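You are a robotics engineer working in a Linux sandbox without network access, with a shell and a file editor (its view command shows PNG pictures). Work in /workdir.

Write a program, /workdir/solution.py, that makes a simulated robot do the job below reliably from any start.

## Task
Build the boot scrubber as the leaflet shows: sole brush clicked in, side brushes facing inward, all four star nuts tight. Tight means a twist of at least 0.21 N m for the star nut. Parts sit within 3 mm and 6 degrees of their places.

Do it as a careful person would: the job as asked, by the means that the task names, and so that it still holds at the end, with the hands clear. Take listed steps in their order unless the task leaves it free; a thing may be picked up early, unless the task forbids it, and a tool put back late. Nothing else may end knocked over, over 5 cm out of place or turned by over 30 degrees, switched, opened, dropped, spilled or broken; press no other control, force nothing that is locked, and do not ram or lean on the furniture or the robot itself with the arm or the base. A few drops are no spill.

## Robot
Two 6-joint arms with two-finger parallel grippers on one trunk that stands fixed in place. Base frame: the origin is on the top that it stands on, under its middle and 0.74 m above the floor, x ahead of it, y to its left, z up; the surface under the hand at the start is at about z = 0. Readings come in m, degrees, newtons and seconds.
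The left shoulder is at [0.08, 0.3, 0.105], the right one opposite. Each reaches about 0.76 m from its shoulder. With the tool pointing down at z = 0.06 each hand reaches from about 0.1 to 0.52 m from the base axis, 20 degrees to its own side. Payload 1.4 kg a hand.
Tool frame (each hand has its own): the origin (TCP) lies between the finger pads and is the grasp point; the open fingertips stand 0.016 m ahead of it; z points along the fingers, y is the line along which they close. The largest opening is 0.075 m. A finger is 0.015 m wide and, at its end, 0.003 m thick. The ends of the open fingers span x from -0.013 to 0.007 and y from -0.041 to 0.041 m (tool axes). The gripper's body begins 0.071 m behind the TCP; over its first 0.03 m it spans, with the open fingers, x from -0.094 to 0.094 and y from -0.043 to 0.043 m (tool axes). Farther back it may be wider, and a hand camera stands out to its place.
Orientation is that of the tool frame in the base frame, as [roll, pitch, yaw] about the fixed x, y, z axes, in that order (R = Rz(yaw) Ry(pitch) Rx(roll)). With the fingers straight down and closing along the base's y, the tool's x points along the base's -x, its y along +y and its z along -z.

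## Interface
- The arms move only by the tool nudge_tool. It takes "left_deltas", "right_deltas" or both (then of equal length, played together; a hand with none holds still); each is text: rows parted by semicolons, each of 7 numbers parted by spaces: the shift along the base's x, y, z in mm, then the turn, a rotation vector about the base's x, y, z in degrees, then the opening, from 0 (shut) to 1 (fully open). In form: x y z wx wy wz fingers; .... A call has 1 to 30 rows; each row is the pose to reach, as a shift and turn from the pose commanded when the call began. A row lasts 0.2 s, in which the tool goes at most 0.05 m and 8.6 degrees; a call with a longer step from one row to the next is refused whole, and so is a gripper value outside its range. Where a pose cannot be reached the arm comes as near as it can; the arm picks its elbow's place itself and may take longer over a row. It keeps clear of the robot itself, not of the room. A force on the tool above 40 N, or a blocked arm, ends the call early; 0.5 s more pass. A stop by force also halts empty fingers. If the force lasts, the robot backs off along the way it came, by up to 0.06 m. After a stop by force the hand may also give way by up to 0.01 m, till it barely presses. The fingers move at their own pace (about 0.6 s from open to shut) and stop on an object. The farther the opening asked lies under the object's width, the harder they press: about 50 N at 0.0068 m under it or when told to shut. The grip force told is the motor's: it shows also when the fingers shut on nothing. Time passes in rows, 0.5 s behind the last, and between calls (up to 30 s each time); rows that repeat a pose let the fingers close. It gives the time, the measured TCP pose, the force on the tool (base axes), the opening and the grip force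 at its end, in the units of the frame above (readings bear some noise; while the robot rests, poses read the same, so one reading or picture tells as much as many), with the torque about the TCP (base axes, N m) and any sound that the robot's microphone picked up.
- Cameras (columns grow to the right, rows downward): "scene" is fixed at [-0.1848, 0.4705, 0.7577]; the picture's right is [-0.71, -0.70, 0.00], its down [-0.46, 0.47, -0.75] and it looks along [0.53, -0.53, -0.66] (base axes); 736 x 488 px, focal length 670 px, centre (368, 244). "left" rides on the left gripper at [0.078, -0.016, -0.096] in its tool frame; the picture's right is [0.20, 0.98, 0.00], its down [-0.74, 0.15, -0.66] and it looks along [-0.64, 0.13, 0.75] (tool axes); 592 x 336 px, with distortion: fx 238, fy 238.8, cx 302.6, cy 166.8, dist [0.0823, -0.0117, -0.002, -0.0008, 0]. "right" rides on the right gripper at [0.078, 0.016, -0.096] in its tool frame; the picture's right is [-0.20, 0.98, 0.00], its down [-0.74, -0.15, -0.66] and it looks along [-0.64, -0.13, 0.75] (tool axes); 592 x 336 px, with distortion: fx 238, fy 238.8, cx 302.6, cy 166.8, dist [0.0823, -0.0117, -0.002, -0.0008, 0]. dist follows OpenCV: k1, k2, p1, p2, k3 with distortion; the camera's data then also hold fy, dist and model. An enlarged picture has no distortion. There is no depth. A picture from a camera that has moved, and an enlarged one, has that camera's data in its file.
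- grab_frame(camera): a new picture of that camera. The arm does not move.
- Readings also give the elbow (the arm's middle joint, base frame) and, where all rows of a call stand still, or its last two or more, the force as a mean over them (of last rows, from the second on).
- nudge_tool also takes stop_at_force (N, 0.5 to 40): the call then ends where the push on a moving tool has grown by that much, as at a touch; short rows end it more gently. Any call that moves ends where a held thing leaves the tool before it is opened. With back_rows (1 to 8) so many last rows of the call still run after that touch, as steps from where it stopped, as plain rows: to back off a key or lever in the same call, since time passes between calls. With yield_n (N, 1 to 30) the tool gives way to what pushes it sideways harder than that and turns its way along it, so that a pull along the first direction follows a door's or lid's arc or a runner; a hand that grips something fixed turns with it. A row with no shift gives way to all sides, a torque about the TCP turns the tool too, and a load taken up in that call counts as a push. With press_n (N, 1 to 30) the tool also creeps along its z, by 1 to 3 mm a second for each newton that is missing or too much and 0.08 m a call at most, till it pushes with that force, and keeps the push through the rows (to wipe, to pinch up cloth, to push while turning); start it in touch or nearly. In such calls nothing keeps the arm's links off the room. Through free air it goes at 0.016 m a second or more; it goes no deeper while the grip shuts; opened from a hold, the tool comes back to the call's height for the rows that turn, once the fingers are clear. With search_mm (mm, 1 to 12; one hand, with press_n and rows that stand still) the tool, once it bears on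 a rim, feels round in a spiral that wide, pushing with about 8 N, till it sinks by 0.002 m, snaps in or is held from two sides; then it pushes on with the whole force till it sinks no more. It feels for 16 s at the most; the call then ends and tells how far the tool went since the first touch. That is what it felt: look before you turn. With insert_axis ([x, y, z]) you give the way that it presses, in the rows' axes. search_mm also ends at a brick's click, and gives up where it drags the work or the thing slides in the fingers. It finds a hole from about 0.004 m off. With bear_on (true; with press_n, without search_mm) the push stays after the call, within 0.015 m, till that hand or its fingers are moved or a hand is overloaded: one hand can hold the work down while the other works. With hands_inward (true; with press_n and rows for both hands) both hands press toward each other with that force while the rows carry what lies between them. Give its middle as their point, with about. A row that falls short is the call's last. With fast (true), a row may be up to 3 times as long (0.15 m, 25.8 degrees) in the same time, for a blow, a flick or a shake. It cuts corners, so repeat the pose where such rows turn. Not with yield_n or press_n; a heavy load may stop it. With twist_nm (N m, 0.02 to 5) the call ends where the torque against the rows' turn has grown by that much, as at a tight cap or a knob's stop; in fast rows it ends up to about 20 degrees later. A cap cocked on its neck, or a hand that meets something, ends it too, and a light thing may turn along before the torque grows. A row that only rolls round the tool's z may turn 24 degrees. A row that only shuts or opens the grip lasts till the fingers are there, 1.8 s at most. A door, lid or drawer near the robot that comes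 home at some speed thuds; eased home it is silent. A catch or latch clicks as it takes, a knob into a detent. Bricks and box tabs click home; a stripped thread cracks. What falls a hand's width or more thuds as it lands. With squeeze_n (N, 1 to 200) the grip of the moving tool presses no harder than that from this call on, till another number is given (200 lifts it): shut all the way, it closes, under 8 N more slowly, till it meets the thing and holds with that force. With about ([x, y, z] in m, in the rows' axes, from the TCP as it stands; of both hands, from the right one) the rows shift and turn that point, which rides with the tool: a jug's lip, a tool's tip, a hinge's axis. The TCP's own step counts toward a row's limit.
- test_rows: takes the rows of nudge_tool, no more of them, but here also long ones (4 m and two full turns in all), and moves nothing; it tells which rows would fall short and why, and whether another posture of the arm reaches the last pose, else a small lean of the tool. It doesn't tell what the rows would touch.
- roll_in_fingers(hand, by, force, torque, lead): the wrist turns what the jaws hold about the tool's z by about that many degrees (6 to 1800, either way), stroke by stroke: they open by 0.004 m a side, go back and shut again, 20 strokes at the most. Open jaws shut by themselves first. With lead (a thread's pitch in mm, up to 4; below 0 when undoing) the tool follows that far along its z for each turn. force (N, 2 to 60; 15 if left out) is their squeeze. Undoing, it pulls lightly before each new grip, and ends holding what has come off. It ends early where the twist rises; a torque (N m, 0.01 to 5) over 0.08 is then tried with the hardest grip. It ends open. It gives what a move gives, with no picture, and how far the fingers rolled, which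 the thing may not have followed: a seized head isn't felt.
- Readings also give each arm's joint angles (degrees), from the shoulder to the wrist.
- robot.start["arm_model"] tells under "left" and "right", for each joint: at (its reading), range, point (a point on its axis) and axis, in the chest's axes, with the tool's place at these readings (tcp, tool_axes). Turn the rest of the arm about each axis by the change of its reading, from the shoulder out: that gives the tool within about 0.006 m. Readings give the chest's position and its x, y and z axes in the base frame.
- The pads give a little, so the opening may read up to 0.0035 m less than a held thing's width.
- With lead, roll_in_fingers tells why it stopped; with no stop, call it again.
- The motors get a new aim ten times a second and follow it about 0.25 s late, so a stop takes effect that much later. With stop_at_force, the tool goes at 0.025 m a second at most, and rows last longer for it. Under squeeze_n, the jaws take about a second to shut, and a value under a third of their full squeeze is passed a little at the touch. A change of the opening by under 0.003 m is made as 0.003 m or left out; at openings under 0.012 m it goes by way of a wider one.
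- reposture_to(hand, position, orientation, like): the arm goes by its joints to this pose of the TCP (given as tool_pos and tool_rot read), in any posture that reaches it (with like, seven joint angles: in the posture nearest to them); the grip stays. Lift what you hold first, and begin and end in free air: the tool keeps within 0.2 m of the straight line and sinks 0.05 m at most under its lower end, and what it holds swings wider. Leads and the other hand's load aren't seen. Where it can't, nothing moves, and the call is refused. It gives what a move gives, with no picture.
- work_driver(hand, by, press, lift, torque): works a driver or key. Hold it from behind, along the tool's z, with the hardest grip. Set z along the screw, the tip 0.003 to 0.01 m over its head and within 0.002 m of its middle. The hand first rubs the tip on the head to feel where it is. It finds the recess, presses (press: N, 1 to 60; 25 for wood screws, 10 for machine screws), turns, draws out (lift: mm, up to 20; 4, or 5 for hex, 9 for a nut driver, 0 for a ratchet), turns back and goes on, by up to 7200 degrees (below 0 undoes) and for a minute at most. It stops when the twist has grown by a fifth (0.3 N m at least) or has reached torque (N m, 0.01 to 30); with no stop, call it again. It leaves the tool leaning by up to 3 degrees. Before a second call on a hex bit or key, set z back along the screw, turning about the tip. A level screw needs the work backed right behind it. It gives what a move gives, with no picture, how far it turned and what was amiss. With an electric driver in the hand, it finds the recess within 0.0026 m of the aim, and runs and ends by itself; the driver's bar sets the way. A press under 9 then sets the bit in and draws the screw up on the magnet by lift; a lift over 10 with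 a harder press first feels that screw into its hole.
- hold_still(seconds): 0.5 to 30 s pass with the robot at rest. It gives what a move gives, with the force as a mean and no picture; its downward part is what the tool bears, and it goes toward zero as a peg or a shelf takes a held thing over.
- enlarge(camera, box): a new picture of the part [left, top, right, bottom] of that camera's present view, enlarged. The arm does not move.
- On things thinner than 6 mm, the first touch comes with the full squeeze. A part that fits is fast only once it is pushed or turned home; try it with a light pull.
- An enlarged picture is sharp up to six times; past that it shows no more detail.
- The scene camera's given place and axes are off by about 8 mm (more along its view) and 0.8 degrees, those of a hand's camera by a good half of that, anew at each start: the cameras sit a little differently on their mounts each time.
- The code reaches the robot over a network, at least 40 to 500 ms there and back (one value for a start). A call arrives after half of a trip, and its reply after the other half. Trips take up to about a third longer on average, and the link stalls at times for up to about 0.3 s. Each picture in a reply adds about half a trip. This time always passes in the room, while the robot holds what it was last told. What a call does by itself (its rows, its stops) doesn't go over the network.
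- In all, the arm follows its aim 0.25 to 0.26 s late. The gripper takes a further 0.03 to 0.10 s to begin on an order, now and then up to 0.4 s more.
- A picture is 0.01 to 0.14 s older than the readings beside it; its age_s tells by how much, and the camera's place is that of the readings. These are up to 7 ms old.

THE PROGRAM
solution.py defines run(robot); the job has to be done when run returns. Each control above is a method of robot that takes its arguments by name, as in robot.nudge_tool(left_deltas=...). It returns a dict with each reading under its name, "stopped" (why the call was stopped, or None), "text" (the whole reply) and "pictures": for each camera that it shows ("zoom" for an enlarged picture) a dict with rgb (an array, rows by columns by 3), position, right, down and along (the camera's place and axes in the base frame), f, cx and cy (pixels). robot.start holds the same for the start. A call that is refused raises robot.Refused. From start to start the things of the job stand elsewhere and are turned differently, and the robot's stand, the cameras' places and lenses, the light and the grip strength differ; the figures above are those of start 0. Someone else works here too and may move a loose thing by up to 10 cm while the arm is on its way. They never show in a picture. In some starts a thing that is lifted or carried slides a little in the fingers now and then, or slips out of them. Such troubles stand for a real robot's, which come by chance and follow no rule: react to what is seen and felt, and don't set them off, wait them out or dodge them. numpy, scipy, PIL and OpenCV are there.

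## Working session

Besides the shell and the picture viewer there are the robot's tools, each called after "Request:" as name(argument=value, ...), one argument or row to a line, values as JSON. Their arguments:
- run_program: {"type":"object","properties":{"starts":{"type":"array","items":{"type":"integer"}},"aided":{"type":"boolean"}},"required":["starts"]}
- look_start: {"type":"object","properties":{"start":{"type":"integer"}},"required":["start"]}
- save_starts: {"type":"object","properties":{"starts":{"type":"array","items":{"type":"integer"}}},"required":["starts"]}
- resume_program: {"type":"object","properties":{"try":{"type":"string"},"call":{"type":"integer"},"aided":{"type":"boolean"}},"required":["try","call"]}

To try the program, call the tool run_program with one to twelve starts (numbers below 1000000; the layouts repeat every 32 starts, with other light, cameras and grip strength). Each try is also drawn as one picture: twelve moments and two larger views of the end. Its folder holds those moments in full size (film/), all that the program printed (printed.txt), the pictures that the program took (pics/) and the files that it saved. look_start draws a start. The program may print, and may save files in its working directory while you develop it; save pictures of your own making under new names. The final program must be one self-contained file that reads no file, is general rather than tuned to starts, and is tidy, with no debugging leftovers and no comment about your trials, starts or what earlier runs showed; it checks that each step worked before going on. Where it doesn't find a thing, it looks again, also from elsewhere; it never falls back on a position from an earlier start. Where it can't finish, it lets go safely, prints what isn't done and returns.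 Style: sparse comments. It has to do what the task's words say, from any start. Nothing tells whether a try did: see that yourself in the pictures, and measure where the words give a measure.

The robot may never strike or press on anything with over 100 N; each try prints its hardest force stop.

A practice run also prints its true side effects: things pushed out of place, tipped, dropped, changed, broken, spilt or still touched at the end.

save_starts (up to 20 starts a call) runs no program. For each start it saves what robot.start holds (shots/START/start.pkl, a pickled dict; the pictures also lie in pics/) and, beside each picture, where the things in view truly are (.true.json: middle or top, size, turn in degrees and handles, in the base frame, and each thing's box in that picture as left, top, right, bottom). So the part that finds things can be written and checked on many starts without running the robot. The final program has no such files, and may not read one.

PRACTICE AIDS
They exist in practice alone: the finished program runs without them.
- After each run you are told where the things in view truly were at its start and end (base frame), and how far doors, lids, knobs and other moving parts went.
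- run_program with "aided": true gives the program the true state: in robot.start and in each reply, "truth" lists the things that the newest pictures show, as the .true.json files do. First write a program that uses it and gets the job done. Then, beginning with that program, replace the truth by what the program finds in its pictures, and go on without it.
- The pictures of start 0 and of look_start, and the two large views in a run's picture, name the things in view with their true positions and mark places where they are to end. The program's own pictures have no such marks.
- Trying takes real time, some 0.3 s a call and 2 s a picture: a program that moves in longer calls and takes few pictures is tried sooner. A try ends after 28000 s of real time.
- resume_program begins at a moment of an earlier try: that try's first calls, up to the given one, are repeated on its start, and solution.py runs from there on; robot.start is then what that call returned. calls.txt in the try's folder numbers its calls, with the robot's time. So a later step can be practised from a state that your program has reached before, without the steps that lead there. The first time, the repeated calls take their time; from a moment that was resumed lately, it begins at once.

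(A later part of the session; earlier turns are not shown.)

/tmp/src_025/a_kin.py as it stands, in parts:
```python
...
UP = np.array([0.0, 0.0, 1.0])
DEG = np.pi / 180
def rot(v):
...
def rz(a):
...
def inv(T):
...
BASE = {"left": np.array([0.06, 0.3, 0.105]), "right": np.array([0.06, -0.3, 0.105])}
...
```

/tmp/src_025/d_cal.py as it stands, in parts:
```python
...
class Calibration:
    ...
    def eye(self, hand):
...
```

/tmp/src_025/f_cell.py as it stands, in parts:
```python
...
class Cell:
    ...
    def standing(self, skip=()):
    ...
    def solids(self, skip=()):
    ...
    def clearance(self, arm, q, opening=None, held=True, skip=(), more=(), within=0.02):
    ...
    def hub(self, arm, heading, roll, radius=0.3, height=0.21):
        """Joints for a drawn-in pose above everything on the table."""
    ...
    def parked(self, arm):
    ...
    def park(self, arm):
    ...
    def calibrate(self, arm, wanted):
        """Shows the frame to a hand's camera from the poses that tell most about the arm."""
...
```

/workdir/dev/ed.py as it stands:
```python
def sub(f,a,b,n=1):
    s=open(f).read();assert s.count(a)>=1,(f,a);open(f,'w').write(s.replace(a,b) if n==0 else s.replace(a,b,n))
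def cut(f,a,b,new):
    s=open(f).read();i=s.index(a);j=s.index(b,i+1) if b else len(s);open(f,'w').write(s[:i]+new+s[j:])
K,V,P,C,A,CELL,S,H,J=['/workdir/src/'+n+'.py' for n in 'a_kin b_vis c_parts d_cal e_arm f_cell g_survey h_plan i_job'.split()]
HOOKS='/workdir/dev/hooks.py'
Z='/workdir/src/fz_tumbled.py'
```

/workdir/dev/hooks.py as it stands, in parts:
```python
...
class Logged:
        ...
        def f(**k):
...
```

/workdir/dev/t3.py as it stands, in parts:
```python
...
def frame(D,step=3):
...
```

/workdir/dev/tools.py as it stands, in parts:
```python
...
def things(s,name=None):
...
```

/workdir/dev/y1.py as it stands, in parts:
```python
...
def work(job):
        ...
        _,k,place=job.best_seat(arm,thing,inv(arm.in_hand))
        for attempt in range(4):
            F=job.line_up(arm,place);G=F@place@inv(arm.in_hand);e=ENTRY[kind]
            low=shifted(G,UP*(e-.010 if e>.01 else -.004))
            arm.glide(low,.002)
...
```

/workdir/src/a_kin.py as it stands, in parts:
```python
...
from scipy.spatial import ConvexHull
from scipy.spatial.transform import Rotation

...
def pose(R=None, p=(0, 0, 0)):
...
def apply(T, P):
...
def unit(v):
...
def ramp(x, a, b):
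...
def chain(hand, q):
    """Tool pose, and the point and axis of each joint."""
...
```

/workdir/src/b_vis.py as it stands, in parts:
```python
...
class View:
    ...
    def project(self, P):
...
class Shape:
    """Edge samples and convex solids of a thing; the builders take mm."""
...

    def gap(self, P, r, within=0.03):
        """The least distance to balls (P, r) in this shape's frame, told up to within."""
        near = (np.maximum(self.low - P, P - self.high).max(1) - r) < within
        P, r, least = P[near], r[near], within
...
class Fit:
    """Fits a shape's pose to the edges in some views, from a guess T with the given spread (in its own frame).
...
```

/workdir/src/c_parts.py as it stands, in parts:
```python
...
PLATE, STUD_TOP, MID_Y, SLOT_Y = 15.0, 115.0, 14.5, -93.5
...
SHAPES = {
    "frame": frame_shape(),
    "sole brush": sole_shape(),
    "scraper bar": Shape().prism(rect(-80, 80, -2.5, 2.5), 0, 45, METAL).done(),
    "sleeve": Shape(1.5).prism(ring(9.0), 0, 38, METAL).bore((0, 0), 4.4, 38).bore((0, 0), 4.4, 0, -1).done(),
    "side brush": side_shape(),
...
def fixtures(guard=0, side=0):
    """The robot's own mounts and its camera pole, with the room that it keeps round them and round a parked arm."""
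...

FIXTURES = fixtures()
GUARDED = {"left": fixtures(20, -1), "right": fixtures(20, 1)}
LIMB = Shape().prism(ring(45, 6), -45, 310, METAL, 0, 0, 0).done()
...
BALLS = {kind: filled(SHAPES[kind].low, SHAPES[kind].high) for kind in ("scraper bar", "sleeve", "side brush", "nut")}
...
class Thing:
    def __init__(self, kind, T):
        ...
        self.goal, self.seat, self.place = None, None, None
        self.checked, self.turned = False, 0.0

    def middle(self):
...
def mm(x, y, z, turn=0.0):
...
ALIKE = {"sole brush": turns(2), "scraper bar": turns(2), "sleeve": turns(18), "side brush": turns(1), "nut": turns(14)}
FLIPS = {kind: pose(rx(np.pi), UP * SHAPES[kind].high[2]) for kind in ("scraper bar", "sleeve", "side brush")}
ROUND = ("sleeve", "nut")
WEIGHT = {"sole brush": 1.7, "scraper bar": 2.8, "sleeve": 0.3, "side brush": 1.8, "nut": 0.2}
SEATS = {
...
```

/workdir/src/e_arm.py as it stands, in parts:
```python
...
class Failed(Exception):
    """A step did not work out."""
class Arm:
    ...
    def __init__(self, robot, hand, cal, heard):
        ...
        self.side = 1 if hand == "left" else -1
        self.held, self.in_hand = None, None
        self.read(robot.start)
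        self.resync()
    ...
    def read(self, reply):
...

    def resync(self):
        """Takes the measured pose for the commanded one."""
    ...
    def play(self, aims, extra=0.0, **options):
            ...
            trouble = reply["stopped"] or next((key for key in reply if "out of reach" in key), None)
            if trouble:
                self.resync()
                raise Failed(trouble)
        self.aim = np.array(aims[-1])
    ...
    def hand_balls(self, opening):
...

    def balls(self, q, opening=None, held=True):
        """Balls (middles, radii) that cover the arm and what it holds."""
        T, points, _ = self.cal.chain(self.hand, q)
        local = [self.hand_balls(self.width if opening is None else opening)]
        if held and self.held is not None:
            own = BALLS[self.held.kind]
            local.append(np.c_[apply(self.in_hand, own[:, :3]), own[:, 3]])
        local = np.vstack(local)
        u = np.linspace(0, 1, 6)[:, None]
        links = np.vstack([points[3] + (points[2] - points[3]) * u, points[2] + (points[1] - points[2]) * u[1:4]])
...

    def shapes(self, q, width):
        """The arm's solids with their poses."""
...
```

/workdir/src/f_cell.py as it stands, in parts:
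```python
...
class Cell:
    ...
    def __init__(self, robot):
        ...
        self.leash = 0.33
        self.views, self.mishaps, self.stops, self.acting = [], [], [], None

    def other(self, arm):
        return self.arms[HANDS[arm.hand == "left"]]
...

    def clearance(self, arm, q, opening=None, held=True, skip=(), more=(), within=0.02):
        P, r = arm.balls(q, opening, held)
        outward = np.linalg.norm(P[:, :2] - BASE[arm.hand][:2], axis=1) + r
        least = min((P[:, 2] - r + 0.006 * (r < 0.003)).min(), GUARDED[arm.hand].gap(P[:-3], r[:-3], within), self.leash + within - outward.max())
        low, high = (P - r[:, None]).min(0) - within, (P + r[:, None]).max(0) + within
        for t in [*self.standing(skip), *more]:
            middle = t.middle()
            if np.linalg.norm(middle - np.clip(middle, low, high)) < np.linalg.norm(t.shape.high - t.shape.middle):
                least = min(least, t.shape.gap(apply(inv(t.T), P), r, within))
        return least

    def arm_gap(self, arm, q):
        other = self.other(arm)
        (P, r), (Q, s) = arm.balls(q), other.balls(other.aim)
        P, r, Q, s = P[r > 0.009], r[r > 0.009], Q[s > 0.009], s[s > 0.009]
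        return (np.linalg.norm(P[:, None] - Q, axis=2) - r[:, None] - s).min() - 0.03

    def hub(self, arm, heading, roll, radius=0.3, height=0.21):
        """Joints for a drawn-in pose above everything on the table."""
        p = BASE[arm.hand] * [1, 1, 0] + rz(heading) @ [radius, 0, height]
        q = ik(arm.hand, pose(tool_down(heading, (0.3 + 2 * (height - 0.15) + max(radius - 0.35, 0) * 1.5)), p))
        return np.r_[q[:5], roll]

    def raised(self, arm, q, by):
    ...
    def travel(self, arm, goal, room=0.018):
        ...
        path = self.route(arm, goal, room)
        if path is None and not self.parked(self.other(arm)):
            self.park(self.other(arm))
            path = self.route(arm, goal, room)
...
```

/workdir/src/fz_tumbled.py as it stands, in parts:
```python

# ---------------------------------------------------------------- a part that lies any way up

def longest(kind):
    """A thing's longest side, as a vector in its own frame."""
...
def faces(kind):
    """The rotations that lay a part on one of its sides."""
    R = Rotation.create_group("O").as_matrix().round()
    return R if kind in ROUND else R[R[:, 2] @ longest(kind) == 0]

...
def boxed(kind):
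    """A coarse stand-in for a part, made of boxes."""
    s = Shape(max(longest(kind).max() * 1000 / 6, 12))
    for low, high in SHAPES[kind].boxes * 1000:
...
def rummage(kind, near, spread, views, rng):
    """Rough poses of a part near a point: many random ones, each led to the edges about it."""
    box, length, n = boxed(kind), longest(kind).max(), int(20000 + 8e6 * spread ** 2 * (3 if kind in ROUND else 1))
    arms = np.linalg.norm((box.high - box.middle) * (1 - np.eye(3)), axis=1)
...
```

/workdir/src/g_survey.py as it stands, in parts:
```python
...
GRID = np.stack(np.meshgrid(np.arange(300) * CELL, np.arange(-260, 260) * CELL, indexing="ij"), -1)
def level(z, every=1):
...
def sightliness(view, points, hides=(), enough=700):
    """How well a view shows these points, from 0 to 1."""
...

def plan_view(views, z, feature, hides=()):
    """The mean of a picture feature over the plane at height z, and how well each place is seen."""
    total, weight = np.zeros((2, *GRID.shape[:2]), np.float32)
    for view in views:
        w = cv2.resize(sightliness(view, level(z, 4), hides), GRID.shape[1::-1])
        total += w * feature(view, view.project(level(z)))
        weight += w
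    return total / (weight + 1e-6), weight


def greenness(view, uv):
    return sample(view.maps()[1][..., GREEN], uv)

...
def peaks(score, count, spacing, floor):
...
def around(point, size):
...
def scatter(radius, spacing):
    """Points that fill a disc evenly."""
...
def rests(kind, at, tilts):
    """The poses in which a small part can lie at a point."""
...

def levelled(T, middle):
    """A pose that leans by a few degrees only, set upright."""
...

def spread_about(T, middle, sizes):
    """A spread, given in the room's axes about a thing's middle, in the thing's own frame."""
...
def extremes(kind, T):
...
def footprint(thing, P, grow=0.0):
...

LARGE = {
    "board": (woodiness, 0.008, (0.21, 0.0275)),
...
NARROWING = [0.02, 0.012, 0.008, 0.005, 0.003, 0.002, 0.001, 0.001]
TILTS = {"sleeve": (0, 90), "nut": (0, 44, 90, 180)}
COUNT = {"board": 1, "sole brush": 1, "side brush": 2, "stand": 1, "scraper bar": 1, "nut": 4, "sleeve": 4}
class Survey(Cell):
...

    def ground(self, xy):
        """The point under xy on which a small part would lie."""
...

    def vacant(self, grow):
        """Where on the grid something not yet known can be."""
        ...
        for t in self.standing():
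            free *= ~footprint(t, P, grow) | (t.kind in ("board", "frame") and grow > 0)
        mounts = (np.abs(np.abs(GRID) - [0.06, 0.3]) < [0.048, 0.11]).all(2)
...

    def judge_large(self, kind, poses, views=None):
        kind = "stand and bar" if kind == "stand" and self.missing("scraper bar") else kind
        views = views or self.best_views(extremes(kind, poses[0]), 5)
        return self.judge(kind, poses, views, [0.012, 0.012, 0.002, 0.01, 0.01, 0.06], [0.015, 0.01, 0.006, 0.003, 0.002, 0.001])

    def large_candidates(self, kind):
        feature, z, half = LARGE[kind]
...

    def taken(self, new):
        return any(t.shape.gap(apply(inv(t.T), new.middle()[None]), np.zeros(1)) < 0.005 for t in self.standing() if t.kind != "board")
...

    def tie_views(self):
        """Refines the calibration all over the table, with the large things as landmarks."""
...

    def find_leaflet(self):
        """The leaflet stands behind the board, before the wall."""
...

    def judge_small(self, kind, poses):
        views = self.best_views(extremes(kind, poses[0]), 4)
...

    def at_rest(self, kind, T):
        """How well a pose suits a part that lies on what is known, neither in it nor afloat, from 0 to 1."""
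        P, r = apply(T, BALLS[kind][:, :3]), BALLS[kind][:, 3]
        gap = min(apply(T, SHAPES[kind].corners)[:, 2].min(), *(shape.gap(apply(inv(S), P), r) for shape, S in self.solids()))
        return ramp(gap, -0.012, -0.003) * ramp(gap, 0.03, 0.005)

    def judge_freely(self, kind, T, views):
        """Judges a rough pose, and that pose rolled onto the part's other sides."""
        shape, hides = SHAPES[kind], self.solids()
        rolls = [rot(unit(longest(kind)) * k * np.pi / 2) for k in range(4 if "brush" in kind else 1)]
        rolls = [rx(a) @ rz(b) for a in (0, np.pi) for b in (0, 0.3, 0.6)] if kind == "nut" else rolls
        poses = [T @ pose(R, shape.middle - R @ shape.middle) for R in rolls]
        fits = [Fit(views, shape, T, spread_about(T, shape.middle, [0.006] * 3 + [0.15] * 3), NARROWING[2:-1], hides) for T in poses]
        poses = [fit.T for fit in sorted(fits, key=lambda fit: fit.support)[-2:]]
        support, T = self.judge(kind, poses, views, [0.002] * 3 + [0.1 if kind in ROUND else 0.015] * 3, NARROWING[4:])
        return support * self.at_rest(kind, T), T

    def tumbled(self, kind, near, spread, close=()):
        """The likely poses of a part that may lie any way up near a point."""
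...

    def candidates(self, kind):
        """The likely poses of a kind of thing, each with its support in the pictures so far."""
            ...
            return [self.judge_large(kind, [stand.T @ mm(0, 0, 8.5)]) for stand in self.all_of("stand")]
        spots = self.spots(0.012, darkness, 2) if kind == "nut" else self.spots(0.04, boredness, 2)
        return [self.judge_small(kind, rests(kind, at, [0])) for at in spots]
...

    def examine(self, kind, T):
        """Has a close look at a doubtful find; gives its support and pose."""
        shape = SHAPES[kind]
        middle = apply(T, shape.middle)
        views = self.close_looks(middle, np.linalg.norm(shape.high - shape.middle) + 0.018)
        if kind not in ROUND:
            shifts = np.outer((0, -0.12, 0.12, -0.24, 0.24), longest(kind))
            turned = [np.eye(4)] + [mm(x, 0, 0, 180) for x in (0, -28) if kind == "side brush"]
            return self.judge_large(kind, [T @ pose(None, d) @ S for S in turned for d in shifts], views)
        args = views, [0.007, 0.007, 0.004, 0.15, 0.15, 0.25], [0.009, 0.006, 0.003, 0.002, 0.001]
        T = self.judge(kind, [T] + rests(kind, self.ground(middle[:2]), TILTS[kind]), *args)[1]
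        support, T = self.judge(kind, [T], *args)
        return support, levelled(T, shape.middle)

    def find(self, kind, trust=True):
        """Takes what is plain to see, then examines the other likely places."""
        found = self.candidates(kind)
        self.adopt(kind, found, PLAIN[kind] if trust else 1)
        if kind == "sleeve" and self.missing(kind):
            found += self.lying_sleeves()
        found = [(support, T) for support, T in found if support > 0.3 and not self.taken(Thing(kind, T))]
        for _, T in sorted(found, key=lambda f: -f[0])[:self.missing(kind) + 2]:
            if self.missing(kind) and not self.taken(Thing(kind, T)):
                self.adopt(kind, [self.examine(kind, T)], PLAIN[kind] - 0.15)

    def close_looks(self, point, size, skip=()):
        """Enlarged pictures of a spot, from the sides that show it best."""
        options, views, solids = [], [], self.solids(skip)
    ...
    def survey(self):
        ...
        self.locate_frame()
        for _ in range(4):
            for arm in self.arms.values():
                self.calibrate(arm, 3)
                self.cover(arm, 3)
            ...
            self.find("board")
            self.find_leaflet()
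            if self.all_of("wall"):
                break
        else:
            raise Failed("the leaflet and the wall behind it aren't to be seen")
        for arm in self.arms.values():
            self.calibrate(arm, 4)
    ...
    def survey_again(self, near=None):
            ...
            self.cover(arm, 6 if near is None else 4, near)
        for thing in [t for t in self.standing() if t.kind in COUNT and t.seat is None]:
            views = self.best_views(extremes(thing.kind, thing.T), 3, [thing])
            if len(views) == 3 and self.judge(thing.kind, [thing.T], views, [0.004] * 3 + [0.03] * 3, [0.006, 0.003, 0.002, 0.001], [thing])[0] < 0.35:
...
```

```bash
cd /workdir && cp -r src /tmp/src_pre026 && cat > /tmp/e1.py <<'EOF'
exec(open('/workdir/dev/ed.py').read())
# ---- parts
sub(P,'''        self.checked, self.turned = False, 0.0
''','''        self.checked, self.tight, self.turned = False, False, 0.0
''')
sub(P,'''ROUND = ("sleeve", "nut")
''','''LIKES = {kind: same + [S @ FLIPS[kind] for S in same if kind in FLIPS] for kind, same in ALIKE.items()}
ROUND = ("sleeve", "nut")
LONG = ("sole brush", "scraper bar", "side brush")
''')
sub(P,'''FIXTURES = fixtures()
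''','''def placed(T, balls):
    return np.c_[apply(T, balls[:, :3]), balls[:, 3]]


def ball_gap(A, B):
    return (cdist(A[:, :3], B[:, :3]) - A[:, 3:] - B[:, 3]).min()


FIXTURES = fixtures()
''')
sub(K,'''from scipy.spatial.transform''','''from scipy.spatial.distance import cdist
from scipy.spatial.transform''')
# ---- shapes: gap takes balls
sub(V,'''    def gap(self, P, r, within=0.03):
        """The least distance to balls (P, r) in this shape's frame, told up to within."""
        near''','''    def gap(self, T, balls, within=0.03):
        """The least distance from this shape at pose T to some balls, told up to within."""
        P, r = apply(inv(T), balls[:, :3]), balls[:, 3]
        near''')
# ---- arm
sub(A,'''        self.held, self.in_hand = None, None
''','''        self.held, self.in_hand, self.grasped, self.span, self.shots = None, None, None, 0, []
''')
sub(A,'''    def resync(self):''','''    def slipped(self):
        """Whether the fingers no longer span what they gripped."""
        return self.held is not None and self.width < max(self.span - 0.005, 0.001)

    def resync(self):''')
sub(A,'''            if trouble:
                self.resync()
                raise Failed(trouble)''','''            if trouble or self.slipped():
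                self.resync()
                raise Failed(trouble or "the %s has slipped" % self.held.kind)''')
cut(A,'''    def balls(self, q''','''    def shapes(''','''    def balls(self, q, opening=None, held=True):
        """Balls that cover what the arm holds, its hand and (the last nine) its links."""
        T, points, _ = self.cal.chain(self.hand, q)
        load = [placed(T @ self.in_hand, BALLS[self.held.kind])] if held and self.held else []
        u = np.linspace(0, 1, 6)[:, None]
        links = np.vstack([points[3] + (points[2] - points[3]) * u, points[2] + (points[1] - points[2]) * u[1:4]])
        return np.vstack([*load, placed(T, self.hand_balls(self.width if opening is None else opening)), np.c_[links, [0.045] * 9]])

''')
# ---- cell
cut(CELL,'''    def clearance(''','''    def hub(''','''    def clearance(self, arm, q, opening=None, held=True, skip=(), more=(), within=0.02):
        balls = arm.balls(q, opening, held)
        P, r = balls[:, :3], balls[:, 3]
        outward = np.linalg.norm(P[:, :2] - BASE[arm.hand][:2], axis=1) + r
        least = min((P[:, 2] - r + 0.006 * (r < 0.003)).min(), self.leash + within - outward.max(),
                    GUARDED[arm.hand].gap(np.eye(4), balls[:-3], within))
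        low, high = (P - r[:, None]).min(0) - within, (P + r[:, None]).max(0) + within
        for t in [*self.standing(skip), *more]:
            middle = t.middle()
            if np.linalg.norm(middle - np.clip(middle, low, high)) < np.linalg.norm(t.shape.high - t.shape.middle):
                least = min(least, t.shape.gap(t.T, balls, within))
        return least

    def room(self, kind, T):
        """The gap between a part at pose T and what stands about."""
        return min(shape.gap(S, placed(T, BALLS[kind])) for shape, S in [(FIXTURES, np.eye(4)), *self.solids()])

    def arm_gap(self, arm, q, other_q=None):
        other = self.other(arm)
        A, B = arm.balls(q), other.balls(other.aim if other_q is None else other_q)
        return min(ball_gap(A, B), ball_gap(A[A[:, 3] > 0.009], B[B[:, 3] > 0.009]) - 0.03)

''')
sub(CELL,'''        if path is None and not self.parked(self.other(arm)):
            self.park(self.other(arm))''','''        if path is None and not self.other(arm).held and not self.parked(self.other(arm)):
            self.park(self.other(arm))''')
sub(CELL,'''        self.views, self.mishaps, self.stops, self.acting = [], [], [], None
''','''        self.views, self.mishaps, self.stops, self.acting = [], [], [], None
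        self.last_seen, self.searches = {}, dict.fromkeys(LONG, 0)
''')
# ---- tumbled
sub(Z,'''    return R if kind in ROUND else R[R[:, 2] @ longest(kind) == 0]''','''    return R[R[:, 2] @ longest(kind) == 0]''')
sub(Z,'''int(20000 + 8e6 * spread ** 2 * (3 if kind in ROUND else 1))''','''int(20000 + 8e6 * spread ** 2)''')
sub(Z,'''    s = Shape(max(longest(kind).max() * 1000 / 6, 12))''','''    s = Shape(longest(kind).max() * 1000 / 6)''')
sub(Z,'''"""The rotations that lay a part on one of its sides."""''','''"""The rotations that lay a long part on one of its sides."""''')
sub(Z,'''a part that lies any way up''','''a long part that lies any way up''')
# ---- survey
cut(S,'''def plan_view(''','''def greenness(''','''def plan_view(views, z, feature, hides=()):
    """The mean of a picture feature over the grid at height z (one, or one for each place), and how well each place is seen."""
    total, weight = np.zeros((2, *GRID.shape[:2]), np.float32)
    P = level(z)
    for view in views:
        w = cv2.resize(sightliness(view, P[2::4, 2::4], hides), GRID.shape[1::-1])
        total += w * feature(view, view.project(P))
        weight += w
    return total / (weight + 1e-6), weight


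''')
cut(S,'''def levelled(''','''def spread_about(''','''def levelled(kind, T):
    """A part's pose set level, if it leans by a few degrees only."""
    up, middle = T[:3, np.abs(T[2, :3]).argmax()], SHAPES[kind].middle
    axis = np.cross(up, UP) * np.sign(up[2])
    R = rot(axis) @ T[:3, :3] if np.linalg.norm(axis) < (5 if kind in ROUND else 2) * DEG else T[:3, :3]
    return pose(R, apply(T, middle) - R @ middle)


''')
cut(S,'''    def ground(''','''    def vacant(''','''    def ground(self, P):
        """The height at which a small part would lie under these points."""
        tops = {"board": 0.0085, "stand": 0.0085, "frame": PLATE / 1000}
        return np.max([tops[t.kind] * footprint(t, P, -0.002) for t in self.standing() if t.kind in tops], 0)

    def under(self, point):
        return np.r_[point[:2], self.ground(np.r_[point[:2], 0])]

''')
sub(S,'''(t.kind in ("board", "frame") and grow > 0)''','''(t.kind in ("board", "stand", "frame") and grow > 0)''')
cut(S,'''    def judge_large(''','''    def large_candidates(''','''    def judge_large(self, kind, poses, views=None):
        models = [kind] + ["stand and bar"] * (kind == "stand" and self.missing("scraper bar"))
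        args = poses, views or self.best_views(extremes(kind, poses[0]), 5), [0.012, 0.012, 0.002, 0.01, 0.01, 0.06]
        return best_of(self.judge(model, *args, [0.015, 0.01, 0.006, 0.003, 0.002, 0.001]) for model in models)

''')
sub(S,'''LARGE = {''','''def best_of(found):
    return max(found, key=lambda f: f[0])


LARGE = {''')
cut(S,'''    def taken(''','''    def tie_views(''','''    def taken(self, kind, T):
        """Whether a known thing is where a part at pose T would be."""
        shape = SHAPES[kind]
        core = np.r_[apply(T, shape.middle), min(0.005, (shape.high - shape.middle).min() - 0.0035)]
        return any(t.shape.gap(t.T, core[None]) < 0 for t in self.standing() if t.kind != "board")

    def adopt(self, kind, found, need):
        for support, T in sorted(found, key=lambda f: -f[0]):
            if support > need and self.missing(kind) and not self.taken(kind, T):
                self.things.append(Thing(kind, levelled(kind, T)))
                self.searches[kind] = 0

''')
cut(S,'''    def find_leaflet(''','''    def judge_small(''','''    def find_leaflet(self, anyhow):
        """The leaflet stands behind the board, before the wall. If it isn't seen, all that room is kept clear of."""
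        for board in self.all_of("board"):
            B = board.T @ pose(rz(np.pi * (board.T[:3, 1] @ board.T[:3, 3] < 0)))
            views = self.best_views(around(apply(B, [-0.14, 0.095, 0.02]), 0.012), 6)
            for turn in (0, 7, -7):
                support, T = self.judge("leaflet", [B @ mm(-x, 95, 0, turn) for x in range(-20, 300, 35)], views,
                                        [0.02, 0.02, 0.002, 0.01, 0.01, 0.06], [0.03, 0.02, 0.012, 0.008, 0.004, 0.003])
                if support > 0.45:
                    back = apply(inv(B) @ T, SHAPES["leaflet"].corners)[:, 1].max()
                    self.things += [Thing("leaflet", T), Thing("wall", B @ pose(None, [0, back, 0]))]
                    return True
            self.things += [Thing("wall", B @ mm(0, 55, 0))] * anyhow
            return anyhow

    def spots(self, z, feature, blur):
        """Where a small part may be, by a picture feature at this height over the ground."""
        plan, weight = plan_view(self.views, z + self.ground(level(0)), feature, self.solids())
        plan *= weight / (weight + 0.3) * self.vacant(0.004 * blur)
        plan = cv2.GaussianBlur(plan, (0, 0), blur) - cv2.GaussianBlur(plan, (0, 0), 9)
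        return [self.under(GRID[at]) for at in peaks(plan, 9, 0.02, 0.07)]

''')
cut(S,'''    def at_rest(''','''    def tumbled(''','''    def at_rest(self, kind, T):
        """How well a pose suits a part that lies on what is known, neither in it nor afloat, from 0 to 1."""
        gap = min(apply(T, SHAPES[kind].corners)[:, 2].min(), self.room(kind, T))
        return ramp(gap, -0.012, -0.003) * ramp(gap, 0.03, 0.005)

    def judge_freely(self, kind, T, views):
        """Judges a long part's rough pose, and that pose rolled onto its other sides."""
        shape, hides = SHAPES[kind], self.solids()
        rolls = [rot(unit(longest(kind)) * k * np.pi / 2) for k in range(4 if "brush" in kind else 1)]
        poses = [T @ pose(R, shape.middle - R @ shape.middle) for R in rolls]
        fits = [Fit(views, shape, T, spread_about(T, shape.middle, [0.006] * 3 + [0.15] * 3), NARROWING[2:-1], hides) for T in poses]
        poses = [fit.T for fit in sorted(fits, key=lambda fit: fit.support)[-2:]]
        support, T = self.judge(kind, poses, views, [0.002] * 3 + [0.015] * 3, NARROWING[4:])
        return support * self.at_rest(kind, T), T

''')
sub(S,'''    def candidates(self''','''    def strays(self, kind):
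        """The likely poses of a lost long part, each time farther round the place where it was last."""
        self.searches[kind] = min(self.searches[kind] + 1, 4)
        places = self.last_seen.get(kind, self.frame.middle())[:2] + scatter(0.1 * self.searches[kind], 0.16)
        return [found for xy in places for found in self.tumbled(kind, np.r_[xy, 0.02], 0.08)]

    def candidates(self''')
sub(S,'''self.spots(0.012, darkness, 2) if kind == "nut" else self.spots(0.04, boredness, 2)''','''self.spots(0.011, darkness, 2) if kind == "nut" else self.spots(0.036, boredness, 2)''')
cut(S,'''    def examine(''','''    def close_looks(''','''    def examine(self, kind, T):
        """Has a close look at a doubtful find; gives its support and pose."""
        shape = SHAPES[kind]
        middle = apply(T, shape.middle)
        views = self.close_looks(middle, np.linalg.norm(shape.high - shape.middle) + 0.018)
        if kind in ROUND:
            args = views, [0.007, 0.007, 0.004, 0.15, 0.15, 0.25], [0.009, 0.006, 0.003, 0.002, 0.001]
            return self.judge(kind, [self.judge(kind, [T] + rests(kind, self.under(middle), TILTS[kind]), *args)[1]], *args)
        shifts = np.outer((0, -0.12, 0.12, -0.24, 0.24), longest(kind))
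        turned = [np.eye(4)] + [mm(x, 0, 0, 180) for x in (0, -28) if kind == "side brush"]
        support, T = self.judge_large(kind, [T @ pose(None, d) @ S for S in turned for d in shifts], views)
        if kind not in LONG or support > PLAIN[kind]:
            return support, T
        return best_of([(support, T), *self.tumbled(kind, middle, 0.02, views)])

    def find(self, kind, trust=True):
        """Takes what is plain to see, then examines the other likely places."""
        found = self.candidates(kind)
        self.adopt(kind, found, PLAIN[kind] if trust else 1)
        if self.missing(kind):
            found += self.lying_sleeves() if kind == "sleeve" else self.strays(kind) if kind in LONG else []
        found = [(support, T) for support, T in found if support > 0.3 and not self.taken(kind, T)]
        for _, T in sorted(found, key=lambda f: -f[0])[:self.missing(kind) + 2]:
            if self.missing(kind) and not self.taken(kind, T):
                self.adopt(kind, [self.examine(kind, T)], PLAIN[kind] - 0.15)

''')
sub(S,'''        for _ in range(4):
            for arm in self.arms.values():
                self.calibrate(arm, 3)''','''        for attempt in range(4):
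            for arm in self.arms.values():
                self.calibrate(arm, 3)''')
sub(S,'''            self.find_leaflet()
            if self.all_of("wall"):
                break
        else:
            raise Failed("the leaflet and the wall behind it aren't to be seen")
''','''            if self.find_leaflet(attempt > 1):
                break
        else:
            raise Failed("the peg board isn't to be seen")
        self.leash = 1.0
''')
cut(S,'''        for thing in [t for t in self.standing() if t.kind in COUNT and t.seat is None]:
            views''',None,'''        absent = [t for t in self.standing() if t.kind in COUNT and t.seat is None and self.is_absent(t)]
        self.things = [t for t in self.things if t not in absent]
        self.find_parts(HOLDERS, trust=False)
        self.things += [t for t in absent if t.kind in HOLDERS and self.missing(t.kind)]
        self.find_parts(trust=False)

    def is_absent(self, thing):
        views = self.best_views(extremes(thing.kind, thing.T), 3, [thing])
        support = self.judge(thing.kind, [thing.T], views, [0.004] * 3 + [0.03] * 3, [0.006, 0.003, 0.002, 0.001], [thing])[0]
        return len(views) == 3 and support < 0.35
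''')
sub(S,'''TILTS = {''','''HOLDERS = ("board", "stand")
TILTS = {''')
EOF
python3 /tmp/e1.py && grep -n "\.gap(\|\.balls(\|levelled(\|self.ground(\|taken(" src/*.py | cut -c1-170
```

```text
src/f_cell.py:35:        balls = arm.balls(q, opening, held)
src/f_cell.py:39:                    GUARDED[arm.hand].gap(np.eye(4), balls[:-3], within))
src/f_cell.py:44:                least = min(least, t.shape.gap(t.T, balls, within))
src/f_cell.py:49:        return min(shape.gap(S, placed(T, BALLS[kind])) for shape, S in [(FIXTURES, np.eye(4)), *self.solids()])
src/f_cell.py:53:        A, B = arm.balls(q), other.balls(other.aim if other_q is None else other_q)
src/g_survey.py:97:def levelled(kind, T):
src/g_survey.py:176:        return np.r_[point[:2], self.ground(np.r_[point[:2], 0])]
src/g_survey.py:200:    def taken(self, kind, T):
src/g_survey.py:204:        return any(t.shape.gap(t.T, core[None]) < 0 for t in self.standing() if t.kind != "board")
src/g_survey.py:208:            if support > need and self.missing(kind) and not self.taken(kind, T):
src/g_survey.py:209:                self.things.append(Thing(kind, levelled(kind, T)))
src/g_survey.py:244:        plan, weight = plan_view(self.views, z + self.ground(level(0)), feature, self.solids())
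src/g_survey.py:316:        found = [(support, T) for support, T in found if support > 0.3 and not self.taken(kind, T)]
src/g_survey.py:318:            if self.missing(kind) and not self.taken(kind, T):
src/h_plan.py:161:                    if at[0] > 0.12 and all(shape.gap(apply(inv(T), B), r) > 0.028 for shape, T in [(FIXTURES, np.eye(4))] + self.solids([thing])):
src/i_job.py:40:        thing.T = levelled(fit.T, thing.shape.middle)
src/i_job.py:71:            if near.kind in COUNT and near.seat is None and near.shape.gap(apply(inv(near.T), thing.middle()[None]), np.zeros(1), 0.1) < 0.09:
```

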